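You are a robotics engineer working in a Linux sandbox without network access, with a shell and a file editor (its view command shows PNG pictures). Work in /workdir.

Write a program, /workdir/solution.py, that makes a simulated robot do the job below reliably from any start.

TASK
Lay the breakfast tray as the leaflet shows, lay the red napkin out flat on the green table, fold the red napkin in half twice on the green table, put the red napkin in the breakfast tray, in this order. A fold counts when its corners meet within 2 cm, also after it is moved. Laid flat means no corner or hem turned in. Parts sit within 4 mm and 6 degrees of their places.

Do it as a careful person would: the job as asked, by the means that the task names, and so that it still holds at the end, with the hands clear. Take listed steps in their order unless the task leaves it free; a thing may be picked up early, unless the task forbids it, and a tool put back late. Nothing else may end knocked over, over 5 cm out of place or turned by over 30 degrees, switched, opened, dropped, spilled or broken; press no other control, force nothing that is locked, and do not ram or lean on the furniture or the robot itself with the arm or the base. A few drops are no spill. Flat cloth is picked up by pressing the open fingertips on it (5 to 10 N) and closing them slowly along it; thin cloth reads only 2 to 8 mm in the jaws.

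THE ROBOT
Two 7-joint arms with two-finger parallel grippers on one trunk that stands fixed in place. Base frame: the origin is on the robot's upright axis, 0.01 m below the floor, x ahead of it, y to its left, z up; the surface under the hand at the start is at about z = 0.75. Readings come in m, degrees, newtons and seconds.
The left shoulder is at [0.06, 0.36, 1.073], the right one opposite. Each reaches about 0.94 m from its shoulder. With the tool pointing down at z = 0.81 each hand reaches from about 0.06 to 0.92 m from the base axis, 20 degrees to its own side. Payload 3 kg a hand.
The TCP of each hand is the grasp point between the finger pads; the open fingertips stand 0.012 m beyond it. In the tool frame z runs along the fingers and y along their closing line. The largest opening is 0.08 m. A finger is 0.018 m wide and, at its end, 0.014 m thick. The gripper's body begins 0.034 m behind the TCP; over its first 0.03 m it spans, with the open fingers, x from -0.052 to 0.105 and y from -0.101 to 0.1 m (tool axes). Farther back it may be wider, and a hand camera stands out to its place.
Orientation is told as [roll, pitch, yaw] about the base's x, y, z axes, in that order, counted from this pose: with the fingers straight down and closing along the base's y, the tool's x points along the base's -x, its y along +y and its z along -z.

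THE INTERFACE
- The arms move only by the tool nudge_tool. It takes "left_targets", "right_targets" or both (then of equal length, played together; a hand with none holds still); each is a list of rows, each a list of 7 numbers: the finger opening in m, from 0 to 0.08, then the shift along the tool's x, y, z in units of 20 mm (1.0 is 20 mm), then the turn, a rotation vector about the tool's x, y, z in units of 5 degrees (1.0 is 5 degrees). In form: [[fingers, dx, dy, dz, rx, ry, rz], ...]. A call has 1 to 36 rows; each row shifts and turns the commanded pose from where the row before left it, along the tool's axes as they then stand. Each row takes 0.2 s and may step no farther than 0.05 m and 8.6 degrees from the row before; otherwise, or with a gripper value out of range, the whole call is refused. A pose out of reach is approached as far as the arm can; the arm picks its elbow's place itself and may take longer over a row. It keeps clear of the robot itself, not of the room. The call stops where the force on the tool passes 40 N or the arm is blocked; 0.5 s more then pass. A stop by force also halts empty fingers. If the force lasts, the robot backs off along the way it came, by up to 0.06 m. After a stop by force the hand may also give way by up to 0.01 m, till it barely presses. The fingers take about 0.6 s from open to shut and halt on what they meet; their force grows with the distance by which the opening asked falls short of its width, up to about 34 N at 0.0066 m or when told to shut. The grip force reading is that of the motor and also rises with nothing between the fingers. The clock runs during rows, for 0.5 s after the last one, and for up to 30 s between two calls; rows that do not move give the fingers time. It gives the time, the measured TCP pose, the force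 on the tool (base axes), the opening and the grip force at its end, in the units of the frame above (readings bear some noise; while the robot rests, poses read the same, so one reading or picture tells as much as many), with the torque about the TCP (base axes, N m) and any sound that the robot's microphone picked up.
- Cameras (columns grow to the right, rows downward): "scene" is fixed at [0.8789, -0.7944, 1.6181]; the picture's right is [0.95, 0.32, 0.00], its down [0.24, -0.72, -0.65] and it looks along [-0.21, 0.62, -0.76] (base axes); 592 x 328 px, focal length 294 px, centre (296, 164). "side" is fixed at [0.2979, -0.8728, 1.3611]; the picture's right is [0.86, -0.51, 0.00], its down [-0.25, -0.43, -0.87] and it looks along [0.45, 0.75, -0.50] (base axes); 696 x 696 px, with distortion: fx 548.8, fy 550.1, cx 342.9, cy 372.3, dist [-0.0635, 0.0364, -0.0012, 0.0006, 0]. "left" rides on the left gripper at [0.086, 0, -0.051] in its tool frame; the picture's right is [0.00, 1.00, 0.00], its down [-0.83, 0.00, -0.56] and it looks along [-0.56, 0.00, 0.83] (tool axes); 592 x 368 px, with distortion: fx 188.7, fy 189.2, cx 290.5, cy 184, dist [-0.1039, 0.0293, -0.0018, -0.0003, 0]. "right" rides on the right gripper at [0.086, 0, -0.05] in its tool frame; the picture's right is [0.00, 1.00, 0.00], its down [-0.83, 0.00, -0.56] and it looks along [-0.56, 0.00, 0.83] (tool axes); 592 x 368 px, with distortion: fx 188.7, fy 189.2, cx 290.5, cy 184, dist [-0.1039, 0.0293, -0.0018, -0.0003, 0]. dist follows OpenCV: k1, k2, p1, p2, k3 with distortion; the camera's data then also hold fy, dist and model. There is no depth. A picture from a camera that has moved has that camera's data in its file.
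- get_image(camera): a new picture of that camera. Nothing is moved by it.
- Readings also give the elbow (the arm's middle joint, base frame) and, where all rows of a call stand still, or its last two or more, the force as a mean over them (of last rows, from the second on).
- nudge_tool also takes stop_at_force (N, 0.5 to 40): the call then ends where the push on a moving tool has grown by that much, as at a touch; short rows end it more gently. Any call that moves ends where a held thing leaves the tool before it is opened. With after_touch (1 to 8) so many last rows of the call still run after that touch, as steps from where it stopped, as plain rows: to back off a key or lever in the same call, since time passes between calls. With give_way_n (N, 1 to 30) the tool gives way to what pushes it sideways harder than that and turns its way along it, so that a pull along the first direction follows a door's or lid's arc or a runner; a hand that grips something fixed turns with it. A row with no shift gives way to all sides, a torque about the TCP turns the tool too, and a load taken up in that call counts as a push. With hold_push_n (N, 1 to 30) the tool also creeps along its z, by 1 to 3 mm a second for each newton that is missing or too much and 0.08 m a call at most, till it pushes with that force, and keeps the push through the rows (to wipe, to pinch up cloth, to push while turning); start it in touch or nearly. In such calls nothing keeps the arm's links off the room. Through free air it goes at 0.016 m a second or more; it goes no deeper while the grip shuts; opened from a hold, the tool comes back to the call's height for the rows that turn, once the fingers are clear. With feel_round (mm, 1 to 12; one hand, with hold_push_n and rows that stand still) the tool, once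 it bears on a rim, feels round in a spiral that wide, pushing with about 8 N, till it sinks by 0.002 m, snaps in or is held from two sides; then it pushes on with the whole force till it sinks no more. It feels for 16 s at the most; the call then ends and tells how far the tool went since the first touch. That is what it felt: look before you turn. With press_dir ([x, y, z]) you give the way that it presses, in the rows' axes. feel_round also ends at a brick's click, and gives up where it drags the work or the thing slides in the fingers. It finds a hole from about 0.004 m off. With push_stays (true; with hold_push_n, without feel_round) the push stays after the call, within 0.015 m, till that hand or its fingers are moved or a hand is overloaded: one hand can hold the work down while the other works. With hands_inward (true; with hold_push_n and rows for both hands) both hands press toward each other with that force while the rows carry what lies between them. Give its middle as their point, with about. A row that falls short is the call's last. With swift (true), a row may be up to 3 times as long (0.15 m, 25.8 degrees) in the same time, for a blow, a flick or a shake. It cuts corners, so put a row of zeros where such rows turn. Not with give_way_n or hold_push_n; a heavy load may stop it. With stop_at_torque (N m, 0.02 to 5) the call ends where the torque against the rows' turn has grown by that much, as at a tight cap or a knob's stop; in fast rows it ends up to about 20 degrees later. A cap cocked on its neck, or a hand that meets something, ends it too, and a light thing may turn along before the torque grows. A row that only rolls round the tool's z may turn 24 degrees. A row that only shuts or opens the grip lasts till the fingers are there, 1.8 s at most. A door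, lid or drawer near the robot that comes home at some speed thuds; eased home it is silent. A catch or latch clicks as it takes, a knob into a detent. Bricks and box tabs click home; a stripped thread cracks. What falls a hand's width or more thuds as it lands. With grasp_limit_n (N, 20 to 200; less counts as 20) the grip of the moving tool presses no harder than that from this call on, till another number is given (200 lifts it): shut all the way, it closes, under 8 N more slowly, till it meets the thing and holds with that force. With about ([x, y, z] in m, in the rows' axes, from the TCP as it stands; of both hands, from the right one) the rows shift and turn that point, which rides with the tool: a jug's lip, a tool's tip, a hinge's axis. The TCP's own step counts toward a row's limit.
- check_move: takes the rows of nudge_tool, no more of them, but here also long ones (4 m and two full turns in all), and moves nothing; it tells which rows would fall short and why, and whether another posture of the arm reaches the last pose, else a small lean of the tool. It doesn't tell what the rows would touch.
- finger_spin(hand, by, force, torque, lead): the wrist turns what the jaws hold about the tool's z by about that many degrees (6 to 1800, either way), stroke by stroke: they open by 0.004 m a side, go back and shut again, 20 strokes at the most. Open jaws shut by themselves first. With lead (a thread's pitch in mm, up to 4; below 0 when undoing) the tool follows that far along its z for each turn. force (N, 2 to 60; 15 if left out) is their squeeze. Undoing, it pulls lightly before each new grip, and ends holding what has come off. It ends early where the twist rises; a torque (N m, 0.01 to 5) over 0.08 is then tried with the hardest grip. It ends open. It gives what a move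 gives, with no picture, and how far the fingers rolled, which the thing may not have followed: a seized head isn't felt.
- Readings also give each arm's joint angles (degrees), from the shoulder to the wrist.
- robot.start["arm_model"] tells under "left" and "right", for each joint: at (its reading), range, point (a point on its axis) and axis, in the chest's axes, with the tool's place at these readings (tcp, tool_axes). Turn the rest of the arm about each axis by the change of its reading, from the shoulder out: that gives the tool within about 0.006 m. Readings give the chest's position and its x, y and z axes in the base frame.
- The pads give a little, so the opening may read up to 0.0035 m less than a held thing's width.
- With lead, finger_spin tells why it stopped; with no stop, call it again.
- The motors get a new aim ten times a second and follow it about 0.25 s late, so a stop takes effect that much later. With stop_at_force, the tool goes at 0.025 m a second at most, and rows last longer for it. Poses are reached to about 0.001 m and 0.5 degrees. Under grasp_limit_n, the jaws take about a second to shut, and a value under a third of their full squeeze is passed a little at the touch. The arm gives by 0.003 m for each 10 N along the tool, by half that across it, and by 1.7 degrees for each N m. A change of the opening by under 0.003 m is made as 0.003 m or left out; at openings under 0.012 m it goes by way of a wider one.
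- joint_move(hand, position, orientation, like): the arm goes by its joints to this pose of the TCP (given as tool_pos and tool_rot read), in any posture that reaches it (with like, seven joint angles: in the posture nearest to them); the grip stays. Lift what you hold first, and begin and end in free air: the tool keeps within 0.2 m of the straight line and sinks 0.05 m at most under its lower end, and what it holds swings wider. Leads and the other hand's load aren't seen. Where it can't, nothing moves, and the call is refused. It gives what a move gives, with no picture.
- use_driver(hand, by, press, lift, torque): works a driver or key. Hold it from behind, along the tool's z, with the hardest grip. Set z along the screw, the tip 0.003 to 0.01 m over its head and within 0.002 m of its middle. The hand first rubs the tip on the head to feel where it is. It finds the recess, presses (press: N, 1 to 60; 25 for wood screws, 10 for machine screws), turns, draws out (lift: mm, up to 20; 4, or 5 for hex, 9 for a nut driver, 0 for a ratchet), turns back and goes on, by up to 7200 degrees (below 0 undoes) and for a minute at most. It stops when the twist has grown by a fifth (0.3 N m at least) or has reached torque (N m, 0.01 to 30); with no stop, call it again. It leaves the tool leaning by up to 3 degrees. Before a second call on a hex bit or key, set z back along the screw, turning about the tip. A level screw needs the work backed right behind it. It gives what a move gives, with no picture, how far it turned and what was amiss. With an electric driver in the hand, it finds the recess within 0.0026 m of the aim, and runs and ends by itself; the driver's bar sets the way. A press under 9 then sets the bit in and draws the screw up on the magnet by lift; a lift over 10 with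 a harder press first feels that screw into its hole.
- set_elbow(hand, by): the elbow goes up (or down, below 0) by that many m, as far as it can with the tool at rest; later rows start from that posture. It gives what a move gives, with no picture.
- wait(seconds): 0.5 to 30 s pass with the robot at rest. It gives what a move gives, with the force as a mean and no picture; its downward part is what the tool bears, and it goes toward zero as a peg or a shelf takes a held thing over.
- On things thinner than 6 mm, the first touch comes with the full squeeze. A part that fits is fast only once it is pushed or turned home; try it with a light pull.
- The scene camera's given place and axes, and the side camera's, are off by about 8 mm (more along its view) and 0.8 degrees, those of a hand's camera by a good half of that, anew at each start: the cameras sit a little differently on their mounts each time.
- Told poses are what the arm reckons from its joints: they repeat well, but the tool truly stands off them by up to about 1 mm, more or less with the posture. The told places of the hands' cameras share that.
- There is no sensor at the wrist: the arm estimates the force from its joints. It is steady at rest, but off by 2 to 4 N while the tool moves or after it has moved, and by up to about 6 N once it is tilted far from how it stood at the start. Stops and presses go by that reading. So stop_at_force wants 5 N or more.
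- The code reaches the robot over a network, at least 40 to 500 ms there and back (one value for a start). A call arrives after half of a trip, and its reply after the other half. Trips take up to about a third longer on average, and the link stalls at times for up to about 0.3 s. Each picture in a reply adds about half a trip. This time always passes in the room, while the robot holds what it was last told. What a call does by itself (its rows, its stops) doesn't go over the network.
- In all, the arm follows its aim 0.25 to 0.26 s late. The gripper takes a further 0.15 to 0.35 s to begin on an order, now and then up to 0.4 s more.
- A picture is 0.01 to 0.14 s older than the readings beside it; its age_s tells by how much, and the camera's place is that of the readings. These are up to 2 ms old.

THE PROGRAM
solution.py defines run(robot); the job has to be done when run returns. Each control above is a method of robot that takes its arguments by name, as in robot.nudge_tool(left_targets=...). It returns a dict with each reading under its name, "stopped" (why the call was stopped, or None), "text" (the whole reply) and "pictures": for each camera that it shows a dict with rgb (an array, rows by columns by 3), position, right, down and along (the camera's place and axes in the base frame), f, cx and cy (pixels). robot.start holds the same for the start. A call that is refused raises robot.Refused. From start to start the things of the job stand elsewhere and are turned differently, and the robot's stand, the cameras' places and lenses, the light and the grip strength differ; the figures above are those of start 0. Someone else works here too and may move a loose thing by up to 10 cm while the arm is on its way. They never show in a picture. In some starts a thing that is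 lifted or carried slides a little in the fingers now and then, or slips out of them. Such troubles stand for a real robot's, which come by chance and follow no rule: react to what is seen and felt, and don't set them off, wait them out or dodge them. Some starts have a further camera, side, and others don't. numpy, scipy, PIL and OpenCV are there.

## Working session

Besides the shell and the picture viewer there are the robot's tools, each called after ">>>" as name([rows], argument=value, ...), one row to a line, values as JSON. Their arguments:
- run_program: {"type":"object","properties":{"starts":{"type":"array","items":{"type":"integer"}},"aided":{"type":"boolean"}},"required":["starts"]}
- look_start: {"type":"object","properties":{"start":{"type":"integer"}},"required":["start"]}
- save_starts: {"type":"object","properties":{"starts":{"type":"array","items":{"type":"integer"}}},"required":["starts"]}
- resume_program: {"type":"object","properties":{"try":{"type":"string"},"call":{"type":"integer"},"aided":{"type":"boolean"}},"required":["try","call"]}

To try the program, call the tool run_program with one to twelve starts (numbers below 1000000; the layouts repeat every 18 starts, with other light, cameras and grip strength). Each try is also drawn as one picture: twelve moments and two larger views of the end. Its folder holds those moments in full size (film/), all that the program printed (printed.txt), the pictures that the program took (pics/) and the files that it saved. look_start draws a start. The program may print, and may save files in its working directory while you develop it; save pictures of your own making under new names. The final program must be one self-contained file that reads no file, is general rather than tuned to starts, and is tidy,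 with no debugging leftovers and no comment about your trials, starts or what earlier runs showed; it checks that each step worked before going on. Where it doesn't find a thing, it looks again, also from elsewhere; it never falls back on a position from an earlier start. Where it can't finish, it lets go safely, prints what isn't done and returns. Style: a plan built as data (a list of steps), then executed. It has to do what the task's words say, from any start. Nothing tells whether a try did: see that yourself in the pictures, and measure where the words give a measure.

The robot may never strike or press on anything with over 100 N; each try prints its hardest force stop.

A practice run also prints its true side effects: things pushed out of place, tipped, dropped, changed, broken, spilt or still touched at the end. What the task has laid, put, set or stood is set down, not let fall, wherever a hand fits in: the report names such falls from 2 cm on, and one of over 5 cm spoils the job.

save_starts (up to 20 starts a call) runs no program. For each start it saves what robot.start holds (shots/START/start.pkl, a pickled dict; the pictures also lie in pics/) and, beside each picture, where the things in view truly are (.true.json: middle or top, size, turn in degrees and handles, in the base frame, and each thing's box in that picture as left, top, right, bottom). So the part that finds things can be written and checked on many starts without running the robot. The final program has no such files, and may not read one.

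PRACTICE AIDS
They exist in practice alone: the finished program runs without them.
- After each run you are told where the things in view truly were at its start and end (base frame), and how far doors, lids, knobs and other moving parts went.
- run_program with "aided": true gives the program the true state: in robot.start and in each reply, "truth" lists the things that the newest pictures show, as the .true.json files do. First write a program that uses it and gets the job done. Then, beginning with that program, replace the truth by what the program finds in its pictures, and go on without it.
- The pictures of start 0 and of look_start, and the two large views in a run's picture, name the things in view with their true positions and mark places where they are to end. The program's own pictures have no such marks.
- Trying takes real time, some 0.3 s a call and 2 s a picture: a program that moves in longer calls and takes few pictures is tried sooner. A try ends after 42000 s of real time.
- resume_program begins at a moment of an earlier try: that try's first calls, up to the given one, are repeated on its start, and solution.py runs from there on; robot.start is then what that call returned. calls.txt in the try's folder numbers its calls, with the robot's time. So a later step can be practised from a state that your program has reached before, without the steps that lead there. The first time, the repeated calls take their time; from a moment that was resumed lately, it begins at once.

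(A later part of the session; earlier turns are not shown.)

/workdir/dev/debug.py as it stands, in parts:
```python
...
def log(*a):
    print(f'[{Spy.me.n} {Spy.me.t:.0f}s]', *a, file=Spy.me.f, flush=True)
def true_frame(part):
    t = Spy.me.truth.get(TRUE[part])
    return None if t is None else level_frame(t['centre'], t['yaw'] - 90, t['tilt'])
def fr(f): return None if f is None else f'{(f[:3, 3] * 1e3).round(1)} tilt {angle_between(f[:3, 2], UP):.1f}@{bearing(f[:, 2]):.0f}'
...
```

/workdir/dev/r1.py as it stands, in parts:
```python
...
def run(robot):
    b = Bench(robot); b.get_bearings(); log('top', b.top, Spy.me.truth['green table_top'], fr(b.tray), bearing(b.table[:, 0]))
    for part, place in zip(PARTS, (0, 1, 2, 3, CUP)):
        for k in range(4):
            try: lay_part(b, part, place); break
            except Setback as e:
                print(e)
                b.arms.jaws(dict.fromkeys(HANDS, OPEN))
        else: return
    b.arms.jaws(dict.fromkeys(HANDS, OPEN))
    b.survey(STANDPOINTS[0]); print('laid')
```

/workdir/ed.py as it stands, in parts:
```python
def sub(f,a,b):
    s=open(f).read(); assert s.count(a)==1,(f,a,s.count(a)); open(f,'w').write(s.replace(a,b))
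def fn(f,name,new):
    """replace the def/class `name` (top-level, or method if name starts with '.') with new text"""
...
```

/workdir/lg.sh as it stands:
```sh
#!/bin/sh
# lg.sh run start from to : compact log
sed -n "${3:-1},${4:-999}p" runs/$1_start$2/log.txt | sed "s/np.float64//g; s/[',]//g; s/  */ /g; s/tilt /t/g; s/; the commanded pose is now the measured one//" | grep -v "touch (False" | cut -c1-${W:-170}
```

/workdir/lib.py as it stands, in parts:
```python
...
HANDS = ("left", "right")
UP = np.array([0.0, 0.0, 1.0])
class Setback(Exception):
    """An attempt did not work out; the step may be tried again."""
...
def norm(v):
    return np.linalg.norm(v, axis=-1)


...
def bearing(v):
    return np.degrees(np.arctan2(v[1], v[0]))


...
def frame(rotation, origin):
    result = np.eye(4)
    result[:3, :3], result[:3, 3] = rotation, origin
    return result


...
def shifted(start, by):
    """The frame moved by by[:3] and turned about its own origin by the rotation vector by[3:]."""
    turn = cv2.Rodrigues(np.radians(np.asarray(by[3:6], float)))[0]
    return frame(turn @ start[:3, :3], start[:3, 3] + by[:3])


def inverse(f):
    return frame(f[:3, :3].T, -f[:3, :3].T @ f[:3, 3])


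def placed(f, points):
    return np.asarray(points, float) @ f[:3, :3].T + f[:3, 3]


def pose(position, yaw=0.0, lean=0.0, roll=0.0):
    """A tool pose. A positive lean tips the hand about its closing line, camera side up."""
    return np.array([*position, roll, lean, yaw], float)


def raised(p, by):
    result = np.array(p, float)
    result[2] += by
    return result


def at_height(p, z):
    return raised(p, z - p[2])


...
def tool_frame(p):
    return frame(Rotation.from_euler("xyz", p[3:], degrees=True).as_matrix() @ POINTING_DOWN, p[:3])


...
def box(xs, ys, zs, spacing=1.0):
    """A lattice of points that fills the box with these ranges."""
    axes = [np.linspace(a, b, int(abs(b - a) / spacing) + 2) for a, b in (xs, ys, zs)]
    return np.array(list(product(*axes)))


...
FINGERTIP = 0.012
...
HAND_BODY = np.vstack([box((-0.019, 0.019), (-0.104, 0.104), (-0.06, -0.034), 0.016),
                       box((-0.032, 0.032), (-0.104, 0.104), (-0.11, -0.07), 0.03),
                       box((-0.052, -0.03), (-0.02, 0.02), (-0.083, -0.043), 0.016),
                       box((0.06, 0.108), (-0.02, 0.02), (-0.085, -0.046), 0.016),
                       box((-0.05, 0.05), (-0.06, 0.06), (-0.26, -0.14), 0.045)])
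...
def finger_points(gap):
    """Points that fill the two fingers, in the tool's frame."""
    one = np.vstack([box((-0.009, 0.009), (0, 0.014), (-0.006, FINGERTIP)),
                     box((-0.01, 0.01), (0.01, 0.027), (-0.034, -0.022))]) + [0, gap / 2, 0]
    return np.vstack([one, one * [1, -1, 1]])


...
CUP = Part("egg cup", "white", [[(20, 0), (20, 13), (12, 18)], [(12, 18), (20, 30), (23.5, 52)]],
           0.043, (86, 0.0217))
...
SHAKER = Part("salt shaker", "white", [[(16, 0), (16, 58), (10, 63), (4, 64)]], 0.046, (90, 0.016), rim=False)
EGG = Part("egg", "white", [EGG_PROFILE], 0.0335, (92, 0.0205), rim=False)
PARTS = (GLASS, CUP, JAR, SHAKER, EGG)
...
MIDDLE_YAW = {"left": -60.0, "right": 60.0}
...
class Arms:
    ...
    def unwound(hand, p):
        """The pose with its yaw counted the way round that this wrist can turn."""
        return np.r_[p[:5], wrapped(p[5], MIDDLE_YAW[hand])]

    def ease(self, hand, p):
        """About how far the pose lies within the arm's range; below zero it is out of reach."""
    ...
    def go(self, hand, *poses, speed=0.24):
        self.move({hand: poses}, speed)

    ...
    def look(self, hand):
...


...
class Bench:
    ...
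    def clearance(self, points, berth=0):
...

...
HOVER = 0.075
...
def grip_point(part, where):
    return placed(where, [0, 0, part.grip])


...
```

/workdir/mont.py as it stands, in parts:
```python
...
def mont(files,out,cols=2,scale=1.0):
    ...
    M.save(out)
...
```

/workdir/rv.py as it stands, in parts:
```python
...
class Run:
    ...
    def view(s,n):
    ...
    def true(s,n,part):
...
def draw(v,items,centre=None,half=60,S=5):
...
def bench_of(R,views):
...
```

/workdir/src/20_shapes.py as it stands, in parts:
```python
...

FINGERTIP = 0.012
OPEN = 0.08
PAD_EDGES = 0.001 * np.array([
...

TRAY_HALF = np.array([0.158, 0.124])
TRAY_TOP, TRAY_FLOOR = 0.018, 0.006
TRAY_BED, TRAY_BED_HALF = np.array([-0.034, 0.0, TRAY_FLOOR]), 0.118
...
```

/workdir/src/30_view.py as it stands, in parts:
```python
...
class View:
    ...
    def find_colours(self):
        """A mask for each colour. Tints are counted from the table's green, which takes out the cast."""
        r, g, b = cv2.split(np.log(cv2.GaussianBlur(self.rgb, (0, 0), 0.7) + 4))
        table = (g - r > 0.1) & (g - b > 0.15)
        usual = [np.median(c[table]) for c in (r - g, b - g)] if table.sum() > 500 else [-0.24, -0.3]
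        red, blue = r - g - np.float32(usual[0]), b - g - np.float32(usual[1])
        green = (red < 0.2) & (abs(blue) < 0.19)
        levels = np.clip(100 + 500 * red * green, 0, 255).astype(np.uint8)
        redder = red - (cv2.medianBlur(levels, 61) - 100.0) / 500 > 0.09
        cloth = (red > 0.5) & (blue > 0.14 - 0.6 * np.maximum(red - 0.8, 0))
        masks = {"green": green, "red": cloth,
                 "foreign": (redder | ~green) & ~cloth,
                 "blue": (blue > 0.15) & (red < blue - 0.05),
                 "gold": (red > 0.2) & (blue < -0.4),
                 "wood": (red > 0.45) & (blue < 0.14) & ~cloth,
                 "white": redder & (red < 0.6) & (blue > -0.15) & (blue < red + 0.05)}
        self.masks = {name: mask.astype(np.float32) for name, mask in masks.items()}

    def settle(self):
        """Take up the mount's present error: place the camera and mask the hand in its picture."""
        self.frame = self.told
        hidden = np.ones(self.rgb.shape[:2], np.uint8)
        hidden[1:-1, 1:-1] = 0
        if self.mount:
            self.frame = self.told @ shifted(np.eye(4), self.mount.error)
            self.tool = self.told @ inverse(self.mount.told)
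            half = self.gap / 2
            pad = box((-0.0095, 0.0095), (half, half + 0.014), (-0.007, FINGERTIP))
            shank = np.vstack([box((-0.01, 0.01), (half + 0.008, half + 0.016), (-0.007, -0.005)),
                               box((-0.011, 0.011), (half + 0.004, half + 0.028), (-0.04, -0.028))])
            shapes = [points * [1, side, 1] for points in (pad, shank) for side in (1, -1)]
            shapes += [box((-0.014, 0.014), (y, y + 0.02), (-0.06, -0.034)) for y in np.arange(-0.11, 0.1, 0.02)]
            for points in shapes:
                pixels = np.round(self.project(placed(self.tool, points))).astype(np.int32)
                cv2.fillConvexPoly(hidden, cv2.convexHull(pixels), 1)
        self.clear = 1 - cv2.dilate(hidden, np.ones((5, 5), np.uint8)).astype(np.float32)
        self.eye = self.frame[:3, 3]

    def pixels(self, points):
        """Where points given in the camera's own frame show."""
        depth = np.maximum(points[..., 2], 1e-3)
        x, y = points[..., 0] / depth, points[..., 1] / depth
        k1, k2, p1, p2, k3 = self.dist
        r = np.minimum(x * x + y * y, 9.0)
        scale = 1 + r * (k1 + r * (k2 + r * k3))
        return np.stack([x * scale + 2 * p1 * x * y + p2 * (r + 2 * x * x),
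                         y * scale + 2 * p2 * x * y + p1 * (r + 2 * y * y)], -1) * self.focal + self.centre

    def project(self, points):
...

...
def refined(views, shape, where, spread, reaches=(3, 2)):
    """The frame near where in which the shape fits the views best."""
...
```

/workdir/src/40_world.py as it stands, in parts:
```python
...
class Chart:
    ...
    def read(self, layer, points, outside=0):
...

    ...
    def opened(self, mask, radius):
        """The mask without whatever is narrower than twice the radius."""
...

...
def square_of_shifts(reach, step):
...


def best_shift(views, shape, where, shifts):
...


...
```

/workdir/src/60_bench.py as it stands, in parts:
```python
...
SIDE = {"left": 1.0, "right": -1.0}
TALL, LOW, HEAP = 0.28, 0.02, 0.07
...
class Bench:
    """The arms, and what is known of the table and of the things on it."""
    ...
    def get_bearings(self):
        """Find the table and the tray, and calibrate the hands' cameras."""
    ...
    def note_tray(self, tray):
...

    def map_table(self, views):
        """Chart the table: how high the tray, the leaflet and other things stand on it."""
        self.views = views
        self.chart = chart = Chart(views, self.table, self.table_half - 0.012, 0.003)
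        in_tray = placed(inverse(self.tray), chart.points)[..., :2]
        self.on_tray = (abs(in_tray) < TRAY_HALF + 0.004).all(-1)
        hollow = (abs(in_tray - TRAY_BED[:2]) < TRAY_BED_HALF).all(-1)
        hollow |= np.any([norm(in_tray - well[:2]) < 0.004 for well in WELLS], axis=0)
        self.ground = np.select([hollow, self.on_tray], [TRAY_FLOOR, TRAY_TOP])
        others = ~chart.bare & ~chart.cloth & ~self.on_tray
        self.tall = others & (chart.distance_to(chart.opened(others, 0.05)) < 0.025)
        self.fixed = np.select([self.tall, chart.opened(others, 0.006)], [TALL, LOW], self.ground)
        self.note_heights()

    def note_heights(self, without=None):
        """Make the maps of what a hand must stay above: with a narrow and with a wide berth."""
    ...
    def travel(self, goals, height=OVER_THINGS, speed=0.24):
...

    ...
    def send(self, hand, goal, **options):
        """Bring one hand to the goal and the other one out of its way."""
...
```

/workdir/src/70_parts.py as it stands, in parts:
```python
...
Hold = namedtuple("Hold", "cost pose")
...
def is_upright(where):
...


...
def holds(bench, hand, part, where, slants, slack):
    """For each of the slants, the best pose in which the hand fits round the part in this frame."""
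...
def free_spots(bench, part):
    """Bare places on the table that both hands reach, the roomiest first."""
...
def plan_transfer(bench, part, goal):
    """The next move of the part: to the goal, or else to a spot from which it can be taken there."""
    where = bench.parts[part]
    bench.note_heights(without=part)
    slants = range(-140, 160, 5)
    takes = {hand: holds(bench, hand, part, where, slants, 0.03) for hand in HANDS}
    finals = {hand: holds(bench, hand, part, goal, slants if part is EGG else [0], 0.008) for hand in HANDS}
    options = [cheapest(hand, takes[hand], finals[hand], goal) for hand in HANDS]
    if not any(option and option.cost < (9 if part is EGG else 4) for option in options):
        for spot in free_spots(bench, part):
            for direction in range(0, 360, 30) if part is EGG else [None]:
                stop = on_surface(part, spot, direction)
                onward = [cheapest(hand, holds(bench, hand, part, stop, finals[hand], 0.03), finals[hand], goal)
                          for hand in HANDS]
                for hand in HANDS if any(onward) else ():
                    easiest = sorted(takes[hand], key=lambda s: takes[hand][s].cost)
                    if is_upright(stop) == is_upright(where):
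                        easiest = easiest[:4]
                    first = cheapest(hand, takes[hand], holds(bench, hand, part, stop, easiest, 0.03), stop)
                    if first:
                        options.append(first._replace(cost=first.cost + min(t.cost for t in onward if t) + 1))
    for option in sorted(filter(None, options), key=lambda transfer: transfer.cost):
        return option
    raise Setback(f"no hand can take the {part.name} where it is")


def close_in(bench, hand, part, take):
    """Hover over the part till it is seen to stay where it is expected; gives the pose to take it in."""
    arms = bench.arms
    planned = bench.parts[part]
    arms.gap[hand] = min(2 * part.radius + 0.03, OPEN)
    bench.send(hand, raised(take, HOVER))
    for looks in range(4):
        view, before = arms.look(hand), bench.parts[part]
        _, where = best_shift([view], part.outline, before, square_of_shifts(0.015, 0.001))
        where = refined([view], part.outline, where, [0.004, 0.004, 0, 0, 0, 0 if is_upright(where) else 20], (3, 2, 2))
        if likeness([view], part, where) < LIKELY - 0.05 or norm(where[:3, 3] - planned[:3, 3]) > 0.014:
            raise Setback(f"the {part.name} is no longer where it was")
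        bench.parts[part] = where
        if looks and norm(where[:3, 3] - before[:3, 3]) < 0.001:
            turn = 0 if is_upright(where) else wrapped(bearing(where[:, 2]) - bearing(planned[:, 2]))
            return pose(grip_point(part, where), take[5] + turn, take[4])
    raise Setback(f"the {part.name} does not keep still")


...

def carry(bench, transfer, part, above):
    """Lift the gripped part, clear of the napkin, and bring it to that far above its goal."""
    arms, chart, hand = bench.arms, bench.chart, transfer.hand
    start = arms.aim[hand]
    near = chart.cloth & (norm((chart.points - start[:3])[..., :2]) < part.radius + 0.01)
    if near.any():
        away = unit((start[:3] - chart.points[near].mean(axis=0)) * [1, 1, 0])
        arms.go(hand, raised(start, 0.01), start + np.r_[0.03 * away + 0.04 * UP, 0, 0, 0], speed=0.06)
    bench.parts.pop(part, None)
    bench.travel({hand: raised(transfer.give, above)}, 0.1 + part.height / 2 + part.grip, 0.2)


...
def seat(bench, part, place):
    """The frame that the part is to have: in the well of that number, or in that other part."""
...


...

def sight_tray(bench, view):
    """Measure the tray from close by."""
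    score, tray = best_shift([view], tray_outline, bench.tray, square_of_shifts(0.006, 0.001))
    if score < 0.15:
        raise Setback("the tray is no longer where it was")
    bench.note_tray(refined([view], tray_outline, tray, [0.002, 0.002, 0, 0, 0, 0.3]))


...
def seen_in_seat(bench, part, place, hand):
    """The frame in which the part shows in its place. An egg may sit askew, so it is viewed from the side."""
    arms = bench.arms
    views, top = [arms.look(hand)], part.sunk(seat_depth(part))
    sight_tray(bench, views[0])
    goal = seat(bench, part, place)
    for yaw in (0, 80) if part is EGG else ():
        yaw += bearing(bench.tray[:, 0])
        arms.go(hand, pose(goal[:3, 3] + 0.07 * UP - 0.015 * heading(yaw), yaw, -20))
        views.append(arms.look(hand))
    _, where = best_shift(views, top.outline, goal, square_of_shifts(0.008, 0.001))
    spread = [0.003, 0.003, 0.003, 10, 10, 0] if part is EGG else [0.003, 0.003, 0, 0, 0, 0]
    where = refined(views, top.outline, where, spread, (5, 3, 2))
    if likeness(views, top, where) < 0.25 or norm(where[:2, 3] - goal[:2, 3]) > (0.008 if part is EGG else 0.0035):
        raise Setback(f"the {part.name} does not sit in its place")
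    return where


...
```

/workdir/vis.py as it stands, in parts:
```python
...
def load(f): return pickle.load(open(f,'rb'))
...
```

View /workdir/pics/a.png

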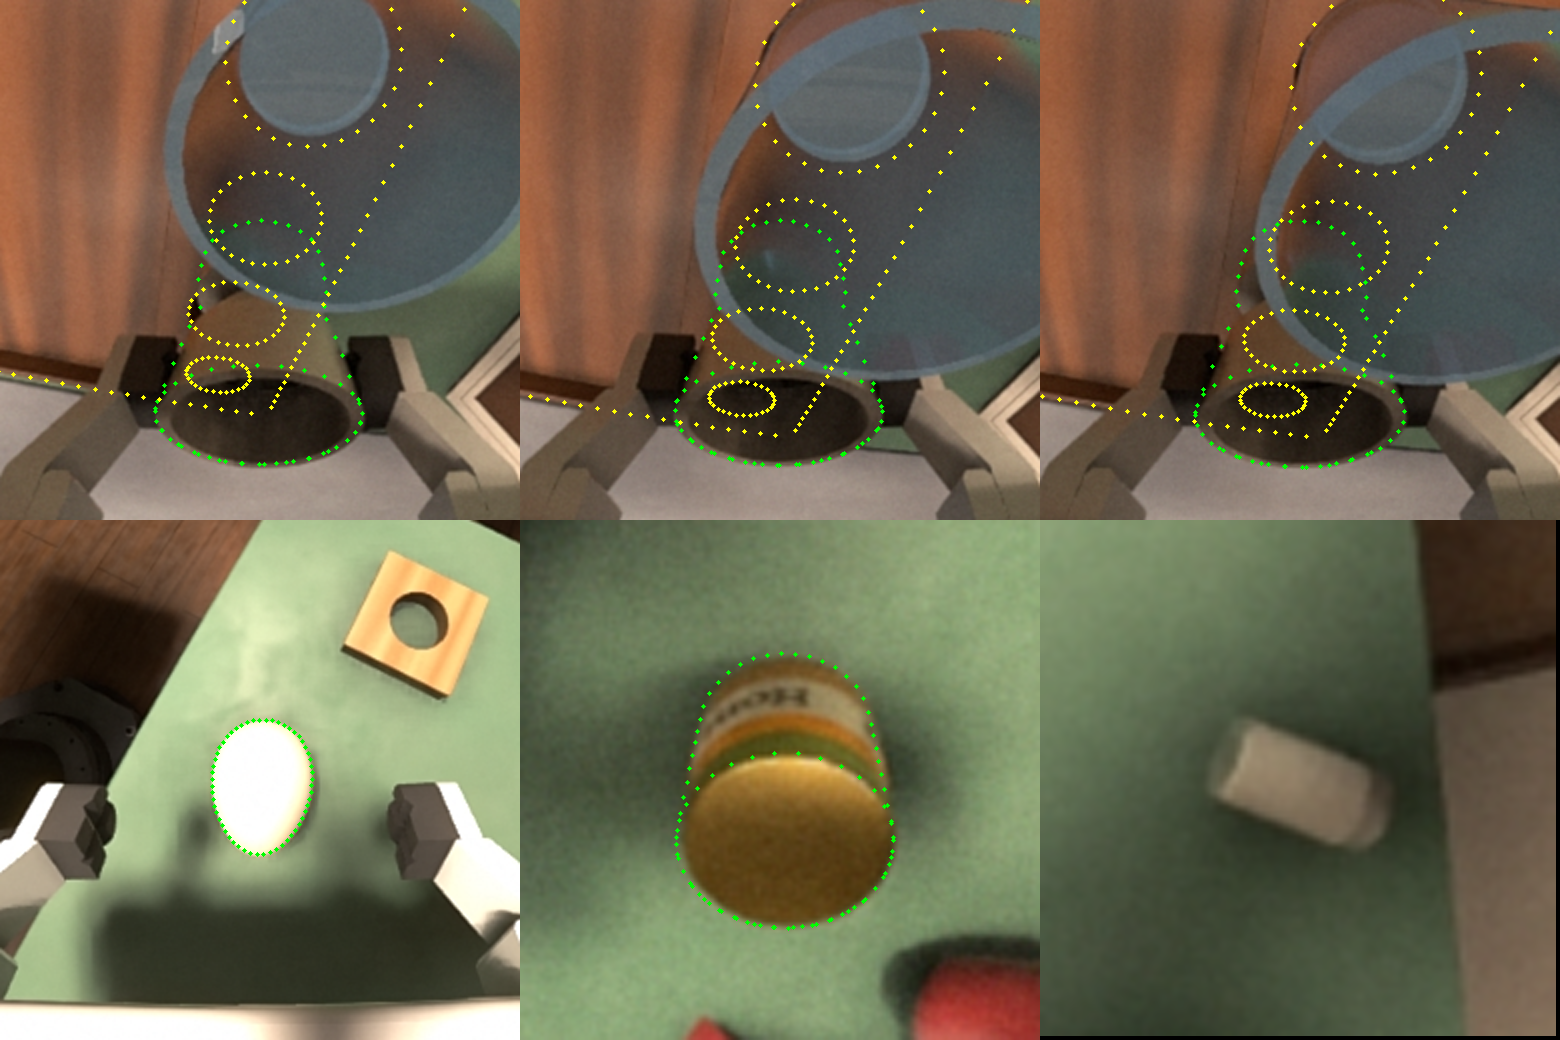

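```bash
cd /workdir && python3 - <<'EOF'
from ed import *
V='src/30_view.py'; W='src/40_world.py'; P='src/70_parts.py'; B='src/60_bench.py'
sub(V,'''"white": redder & (red < 0.6) & (blue > -0.15) & (blue < red + 0.05)}''','''"white": redder & (red < 0.6) & (blue > -0.15) & (blue < red + 0.05) | (g > np.log(250))}''')
fn(V,'.settle','''
    def settle(self):
        """Take up the mount's present error: place the camera and mask the hand in its picture."""
        self.frame = self.told
        self.clear = np.zeros(self.rgb.shape[:2], np.float32)
        self.clear[3:-3, 3:-3] = 1
        if self.mount:
            self.frame = self.told @ shifted(np.eye(4), self.mount.error)
            self.tool = self.told @ inverse(self.mount.told)
            half = self.gap / 2
            pad = box((-0.0095, 0.0095), (half, half + 0.014), (-0.007, FINGERTIP))
            shank = np.vstack([box((-0.01, 0.01), (half + 0.008, half + 0.016), (-0.007, -0.005)),
                               box((-0.011, 0.011), (half + 0.004, half + 0.028), (-0.04, -0.028))])
            shapes = [points * [1, side, 1] for points in (pad, shank) for side in (1, -1)]
            shapes += [box((-0.014, 0.014), (y, y + 0.02), (-0.06, -0.034)) for y in np.arange(-0.11, 0.1, 0.02)]
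            for points in shapes:
                self.ignore(placed(self.tool, points))
        self.eye = self.frame[:3, 3]

    def ignore(self, points):
        """Mask what lies behind the convex thing that these points span."""
        hull = cv2.convexHull(np.round(self.project(points)).astype(np.int32))
        cv2.fillConvexPoly(self.clear, hull, 0)
        cv2.polylines(self.clear, [hull], True, 0, 4)
''')
sub(V,'''        r = np.minimum(x * x + y * y, 9.0)''','''        r = np.minimum(x * x + y * y, 9.0)''')
fn(P,'sight_tray','''
def sight_tray(bench, view, part, where):
    """Measure the tray from close by, past the laid parts and past this one."""
    for screen, its_frame in [(part, where)] + [(p, bench.parts[p]) for p in bench.laid]:
        view.ignore(placed(its_frame, screen.skin))
    score, tray = best_shift([view], tray_outline, bench.tray, square_of_shifts(0.006, 0.001))
    if score < 0.12:
        raise Setback("the tray is no longer where it was")
    bench.note_tray(refined([view], tray_outline, tray, [0.002, 0.002, 0, 0, 0, 0.3]))
    view.settle()
''')
sub(P,"            sight_tray(bench, view)\n","            sight_tray(bench, view, part, view.tool @ held)\n")
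sub(P,"    sight_tray(bench, views[0])\n","    sight_tray(bench, views[0], part, seat(bench, part, place))\n")
sub(P,"norm(where[:3, 3] - before[:3, 3]) < 0.001","norm(where[:3, 3] - before[:3, 3]) < 0.002")
EOF
cat > dev/e6.py <<'EOF'
@spied
def run(robot):
    b = Bench(robot); b.get_bearings(); t = true_frame(SHAKER); p = t[:3, 3]
    hand = 'left' if p[1] > 0 else 'right'
    for yaw, lean in ((0, 15), (-60 * SIDE[hand], 15), (30 * SIDE[hand], 0)):
        b.send(hand, pose(p + UP * 0.07, yaw, lean)); b.arms.look(hand); log(fr(true_frame(SHAKER)))
EOF
./build.sh dev/debug.py dev/e6.py; cat > t1.py <<'EOF'
from rv import *
R=Run('runs/009_start5'); ks=[k for k in sorted(R.pics) if k<=150][-4:]; V=[R.view(n) for n in ks]; b=bench_of(R,V)
b.parts={p:R.true(ks[-1],p) for p in PARTS}; b.laid=set(PARTS[:4]); b.note_heights(without=EGG)
g=seat(b,EGG,CUP)
for h in HANDS:
    print(h,{s:(round(x.cost,1),int(x.pose[5])) for s,x in holds(b,h,EGG,g,range(-140,160,5),.008).items()})
    print(h,{s:(round(x.cost,1),int(x.pose[5])) for s,x in holds(b,h,EGG,b.parts[EGG],range(-140,160,5),.03).items()})
print(np.round(free_spots(b,EGG),2)[:,:2].tolist())
EOF
OMP_NUM_THREADS=1 python3 t1.py | sed 's/np.float64//g'
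```

```text
left {}
left {-120: ((1.4), 26), -115: ((1.1), 26), -110: ((0.9), 26), -105: ((0.7), 26), -100: ((0.5), 26), -95: ((0.3), 26), -90: ((0.3), 26), -85: ((0.5), 26), -80: ((0.7), 26), -75: ((0.9), 26), -70: ((1.1), 26), -65: ((1.3), 26), -60: ((1.5), 26), -55: ((1.7), 26), -50: ((1.9), 26), -45: ((2.1), 26), -40: ((2.8), 26), 65: ((1.5), -154), 70: ((1.3), -154), 75: ((1.1), -154), 80: ((0.9), -154), 85: ((0.7), -154), 90: ((0.5), -154), 95: ((0.5), -154), 100: ((0.7), -154), 105: ((0.9), -154), 110: ((1.1), -154), 115: ((1.3), -154), 120: ((1.5), -154), 125: ((1.7), -154), 130: ((1.9), -154), 135: ((2.1), -154), 140: ((2.4), -154)}
right {-5: ((0.3), 63), 0: ((0.1), 63), 5: ((0.3), 63), -15: ((2.7), 48), 10: ((2.5), 48), 15: ((2.7), 48), -10: ((2.7), 108), 20: ((3.1), 108), 55: ((5.8), 228), 30: ((3.6), -86), -20: ((3.2), -71)}
right {-120: ((1.3), 26), -115: ((0.9), 26), -110: ((0.7), 26), -105: ((0.5), 26), -100: ((0.3), 26), -95: ((0.1), 26), -90: ((0.1), 26), -85: ((0.3), 26), -80: ((0.5), 26), -75: ((0.7), 26), -70: ((0.9), 26), -65: ((1.1), 26), -60: ((1.3), 26), -55: ((1.5), 26), -50: ((1.7), 26), -45: ((2.3), 26), 65: ((1.7), 206), 70: ((1.5), 206), 75: ((1.3), 206), 80: ((1.1), 206), 85: ((0.9), 206), 90: ((0.7), 206), 95: ((0.7), 206), 100: ((0.9), 206), 105: ((1.1), 206), 110: ((1.3), 206), 115: ((1.5), 206), 120: ((1.8), 206), 125: ((2.3), 206), 130: ((2.8), 206)}
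[[0.41, -0.16], [0.48, 0.1], [0.66, 0.06], [0.56, 0.1], [0.61, 0.11], [0.53, 0.14], [0.47, 0.15], [0.58, 0.15], [0.44, -0.21], [0.56, 0.19]]
```

>>> resume_program(try="009_start1", call=122, aided=true)

```text
start 1: the program ran to its end; ended at 242 s after 20 calls; force stops 0; side effects: none; picture: runs/010_start1/film.png
truly, at the start (base frame, m): blue juice glass middle [0.432, -0.012, 0.784], turned -88.0 degrees; white egg cup middle [0.528, 0.131, 0.769], turned -163.0 degrees; small honey jar middle [0.364, 0.11, 0.766], turned -6.0 degrees; salt shaker middle [0.704, 0.238, 0.775], turned -78.0 degrees; white egg middle [0.684, 0.071, 0.762], turned 84.0 degrees; red napkin middle [0.61, -0.161, 0.763], its own corners [[0.535, -0.102, 0.744], [0.519, -0.187, 0.747], [0.594, -0.206, 0.767], [0.702, -0.129, 0.743]], 27% lying open; green table top [0.661, -0.168, 0.743], turned -78.0 degrees; breakfast tray top [0.546, -0.524, 0.749], turned -78.0 degrees; breakfast tray middle [0.579, -0.517, 0.752], turned -78.0 degrees; egg rest middle [0.333, 0.183, 0.75], turned -78.0 degrees
truly, at the end (base frame, m): blue juice glass middle [0.681, -0.414, 0.79], turned -87.0 degrees; white egg cup middle [0.694, -0.474, 0.775], turned 92.0 degrees; small honey jar middle [0.704, -0.528, 0.772], turned 24.0 degrees; salt shaker middle [0.721, 0.285, 0.759], turned -22.0 degrees; white egg middle [0.684, 0.071, 0.762], turned 84.0 degrees; red napkin middle [0.61, -0.161, 0.763], its own corners [[0.535, -0.102, 0.744], [0.519, -0.187, 0.747], [0.594, -0.206, 0.767], [0.702, -0.129, 0.743]], 27% lying open; green table top [0.661, -0.168, 0.743], turned -78.0 degrees; breakfast tray top [0.546, -0.524, 0.749], turned -78.0 degrees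; egg rest middle [0.333, 0.183, 0.75], turned -78.0 degrees; breakfast tray middle [0.579, -0.517, 0.752], turned -78.0 degrees
```

```bash
cd /workdir && cat >> t1.py <<'EOF'
for lean in (-50,-40,-30,40,50):
    out=[]
    for yaw in range(-105,200,15):
        p=pose(grip_point(EGG,g),yaw,lean); tool=tool_frame(p)
        out.append(f"{yaw}:{b.arms.ease('right',p)*1e3:.0f}/{b.arms.ease('right',raised(p,HOVER))*1e3:.0f}/{b.clearance(placed(tool,HAND_BODY))*1e3:.0f}/{b.clearance(placed(tool,finger_points(.05)))*1e3:.0f}")
    print(lean,*out[::2])
import pickle
st=pickle.load(open('shots/5/start.pkl','rb')); print([(j['at'],j['range']) for j in st['arm_model']['right']['joints']] if 'joints' in st['arm_model']['right'] else st['arm_model']['right'])
R=Run('runs/010_start1'); ims=[]
for n in sorted(R.pics)[-3:]:
    v=R.view(n); t=R.true(n,SHAKER); ims.append(draw(v,[(SHAKER.outline,t,(0,255,0)),(placed(t,[[-.016,0,z] for z in np.arange(-.032,.033,.008)]),(255,0,0))],t[:3,3],65,4))
mont(ims,'pics/a.png',3)
EOF
OMP_NUM_THREADS=1 python3 t1.py | tail -6
```

```text
-50 -105:-27/-16/-48/2 -75:7/20/-39/1 -45:-3/10/-6/-16 -15:-62/-43/4/-28 15:-32/-17/12/-28 45:41/53/12/2 75:112/122/-48/2 105:131/141/-172/2 135:87/94/-159/-14 165:32/34/-234/-28 195:-26/-31/-159/-16
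-40 -105:-23/-13/-24/2 -75:20/32/-16/2 -45:9/26/1/-14 -15:-31/-10/9/-28 15:-12/7/19/-28 45:45/60/34/2 75:104/118/-29/2 105:132/140/-157/2 135:85/90/-142/-16 165:31/32/-210/-28 195:-24/-28/-142/-14
-30 -105:-17/-9/-9/2 -75:34/43/-3/2 -45:27/47/7/-12 -15:2/23/7/-28 15:13/34/25/-19 45:53/71/43/2 75:99/115/-9/2 105:134/141/-126/2 135:84/88/-75/-19 165:31/32/-197/-28 195:-23/-26/-75/-28
40 -105:46/35/23/2 -75:88/80/-157/2 -45:134/130/-142/-16 -15:110/110/-100/-28 15:120/121/-142/-14 45:163/165/-142/-3 75:126/140/-13/2 105:69/84/-13/2 135:9/26/1/-14 165:-31/-10/9/-28 195:-68/-60/19/-28
50 -105:53/41/11/2 -75:89/79/-172/2 -45:102/105/-159/-14 -15:73/74/-154/-28 15:85/87/-159/-16 45:136/141/-172/-7 75:137/148/-25/2 105:71/82/-25/1 135:-3/10/-6/-16 165:-62/-43/4/-28 195:-37/-58/12/-28
{'at': [1.12, -7.79, 3.13, 138.6, 0.63, 49.15, 3.95], 'range': [[-164.0, 164.0], [-99.0, 99.0], [-164.0, 164.0], [6.0, 174.0], [-164.0, 164.0], [-33.0, 179.0], [-209.0, 119.0]], 'point': [[0.06, -0.36, 0.0], [0.06, -0.36, 0.0], [0.0172, -0.3608, 0.3131], [0.0987, -0.3547, 0.3243], [0.4424, -0.3308, 0.1357], [0.4424, -0.3308, 0.1357], [0.5302, -0.3249, 0.0287]], 'axis': [[0.0, 0.0, 1.0], [-0.0195, 0.9998, 0.0], [-0.1355, -0.0026, 0.9908], [-0.0735, 0.9973, -0.0074], [0.755, 0.0508, -0.6537], [-0.0664, 0.9978, 0.0009], [0.0005, 0.0009, -1.0]], 'slides': [False, False, False, False, False, False, False], 'tcp': [0.5303, -0.3248, -0.0713], 'tool_axes': [[-1.0, 0.0025, -0.0005], [0.0025, 1.0, 0.0009], [0.0005, 0.0009, -1.0]]}
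```

View /workdir/pics/a.png

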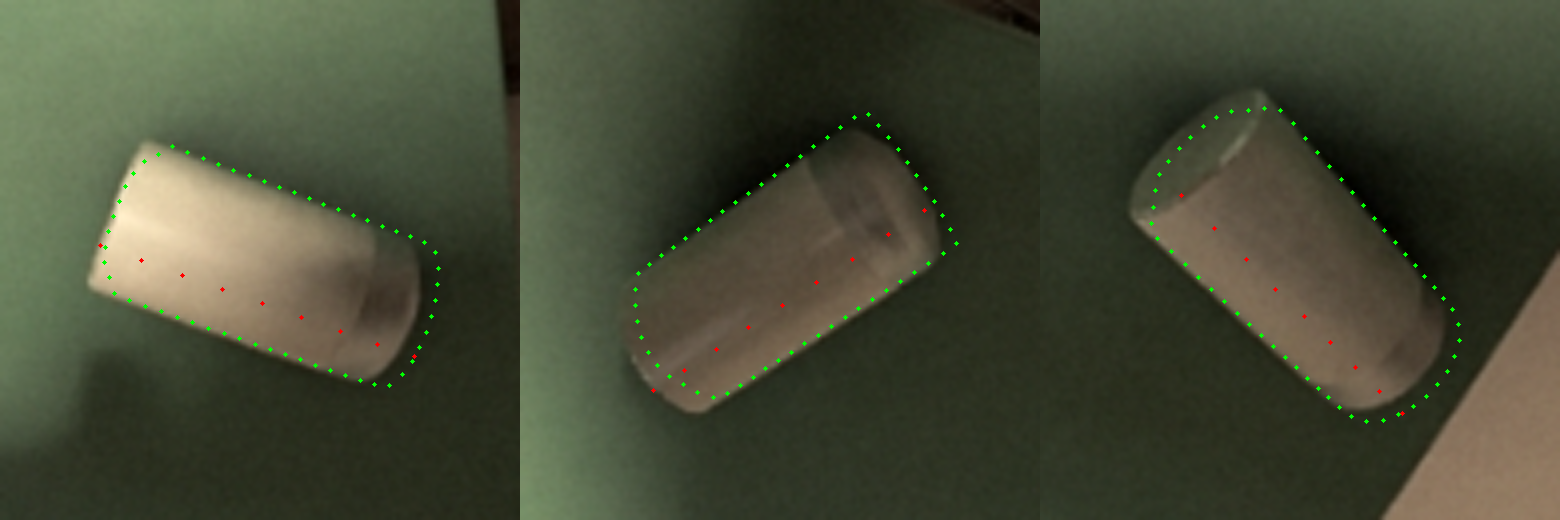

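```bash
cd /workdir && python3 - <<'EOF'
from ed import *
V='src/30_view.py'; W='src/40_world.py'; P='src/70_parts.py'; B='src/60_bench.py'
sub(B,"        self.fixed = np.select([self.tall, chart.opened(others, 0.006)], [TALL, LOW], self.ground)\n",
"""        leaning = np.minimum(LOW + 3.2 * chart.cell * np.cumsum(self.tall, axis=0), TALL)
        self.fixed = np.select([self.tall, chart.opened(others, 0.006)], [leaning, LOW], self.ground)
""")
fn(P,'holds','''
def hold_cost(bench, hand, part, where, p, slack):
    """How awkward it is to have the part in the fingers in this pose; None if it can't be done."""
    ease = min(bench.arms.ease(hand, p), bench.arms.ease(hand, raised(p, HOVER)))
    if ease < 0:
        return None
    tool, chart = tool_frame(p), bench.chart
    body = placed(tool, HAND_BODY) - 0.004 * UP
    tips = placed(tool, np.vstack([finger_points(min(2 * part.radius + s, OPEN)) for s in (0, slack)]))
    whole = np.vstack([body, tips])
    if bench.clearance(whole) < 0.0005 or placed(inverse(tool) @ where, part.skin)[:, 2].min() < -PALM:
        return None
    return (sum(bench.clearance(whole, berth) < 0.0005 for berth in (1, 2))
            + 2 * (bench.clearance(placed(tool, LINE_OF_SIGHT)) < 0)
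            + 100 * max(0.006 - bench.clearance(body), 0) + 30 * max(0.03 - ease, 0)
            + 6 * chart.read(chart.cloth, tips).mean() ** 0.5
            + 2 * (chart.read(chart.cloth, body) * (body[:, 2] < bench.top + HEAP)).mean() ** 0.5
            + abs(p[4]) / 25 + abs(p[5] - MIDDLE_YAW[hand] / 2) / 300)


def holds(bench, hand, part, where, slants, slack):
    """For each of the slants, the best pose in which the hand fits round the part in this frame."""
    if is_upright(where):
        sides = [(yaw, 0.0) for yaw in bearing(bench.tray[:, 0]) + np.arange(0, 360, 15)]
    else:
        sides = [(bearing(where[:, 2]), part.lying[0]), (bearing(where[:, 2]) + 180, -part.lying[0])]
    best = {}
    for (yaw, tilt), slant in product(sides, slants):
        if -50 <= slant + tilt <= 65:
            p = bench.arms.unwound(hand, pose(grip_point(part, where), yaw, slant + tilt))
            cost = hold_cost(bench, hand, part, where, p, slack)
            if cost is not None and (slant not in best or cost < best[slant].cost):
                best[slant] = Hold(cost, p)
    return best
''')
sub('src/20_shapes.py',"FINGERTIP = 0.012\n","FINGERTIP, PALM = 0.012, 0.0325\n")
sub('src/20_shapes.py',"\nTRAY_HALF =","LINE_OF_SIGHT = np.linspace([0.08, 0, -0.045], [0.03, 0, 0.0], 8)\n\nTRAY_HALF =")
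fn(P,'carry','''
def carry(bench, transfer, part, above):
    """Lift the gripped part and bring it to that far above its goal."""
    arms, hand, height = bench.arms, transfer.hand, 0.1 + part.height / 2 + part.grip
    bench.parts.pop(part, None)
    arms.go(hand, at_height(arms.aim[hand], bench.top + height), speed=0.08)
    bench.travel({hand: raised(transfer.give, above)}, height, 0.2)
''')
sub(P,'''    for option in sorted(filter(None, options), key=lambda transfer: transfer.cost):
        return option
    raise Setback(f"no hand can take the {part.name} where it is")''','''    if not any(options):
        raise Setback(f"no hand can take the {part.name} where it is")
    return min(filter(None, options), key=lambda transfer: transfer.cost)''')
EOF
sed -i 's/for k in range(4)/for k in range(6)/' dev/r1.py; ./build.sh dev/debug.py dev/r1.py
```

```text
(no output)
```

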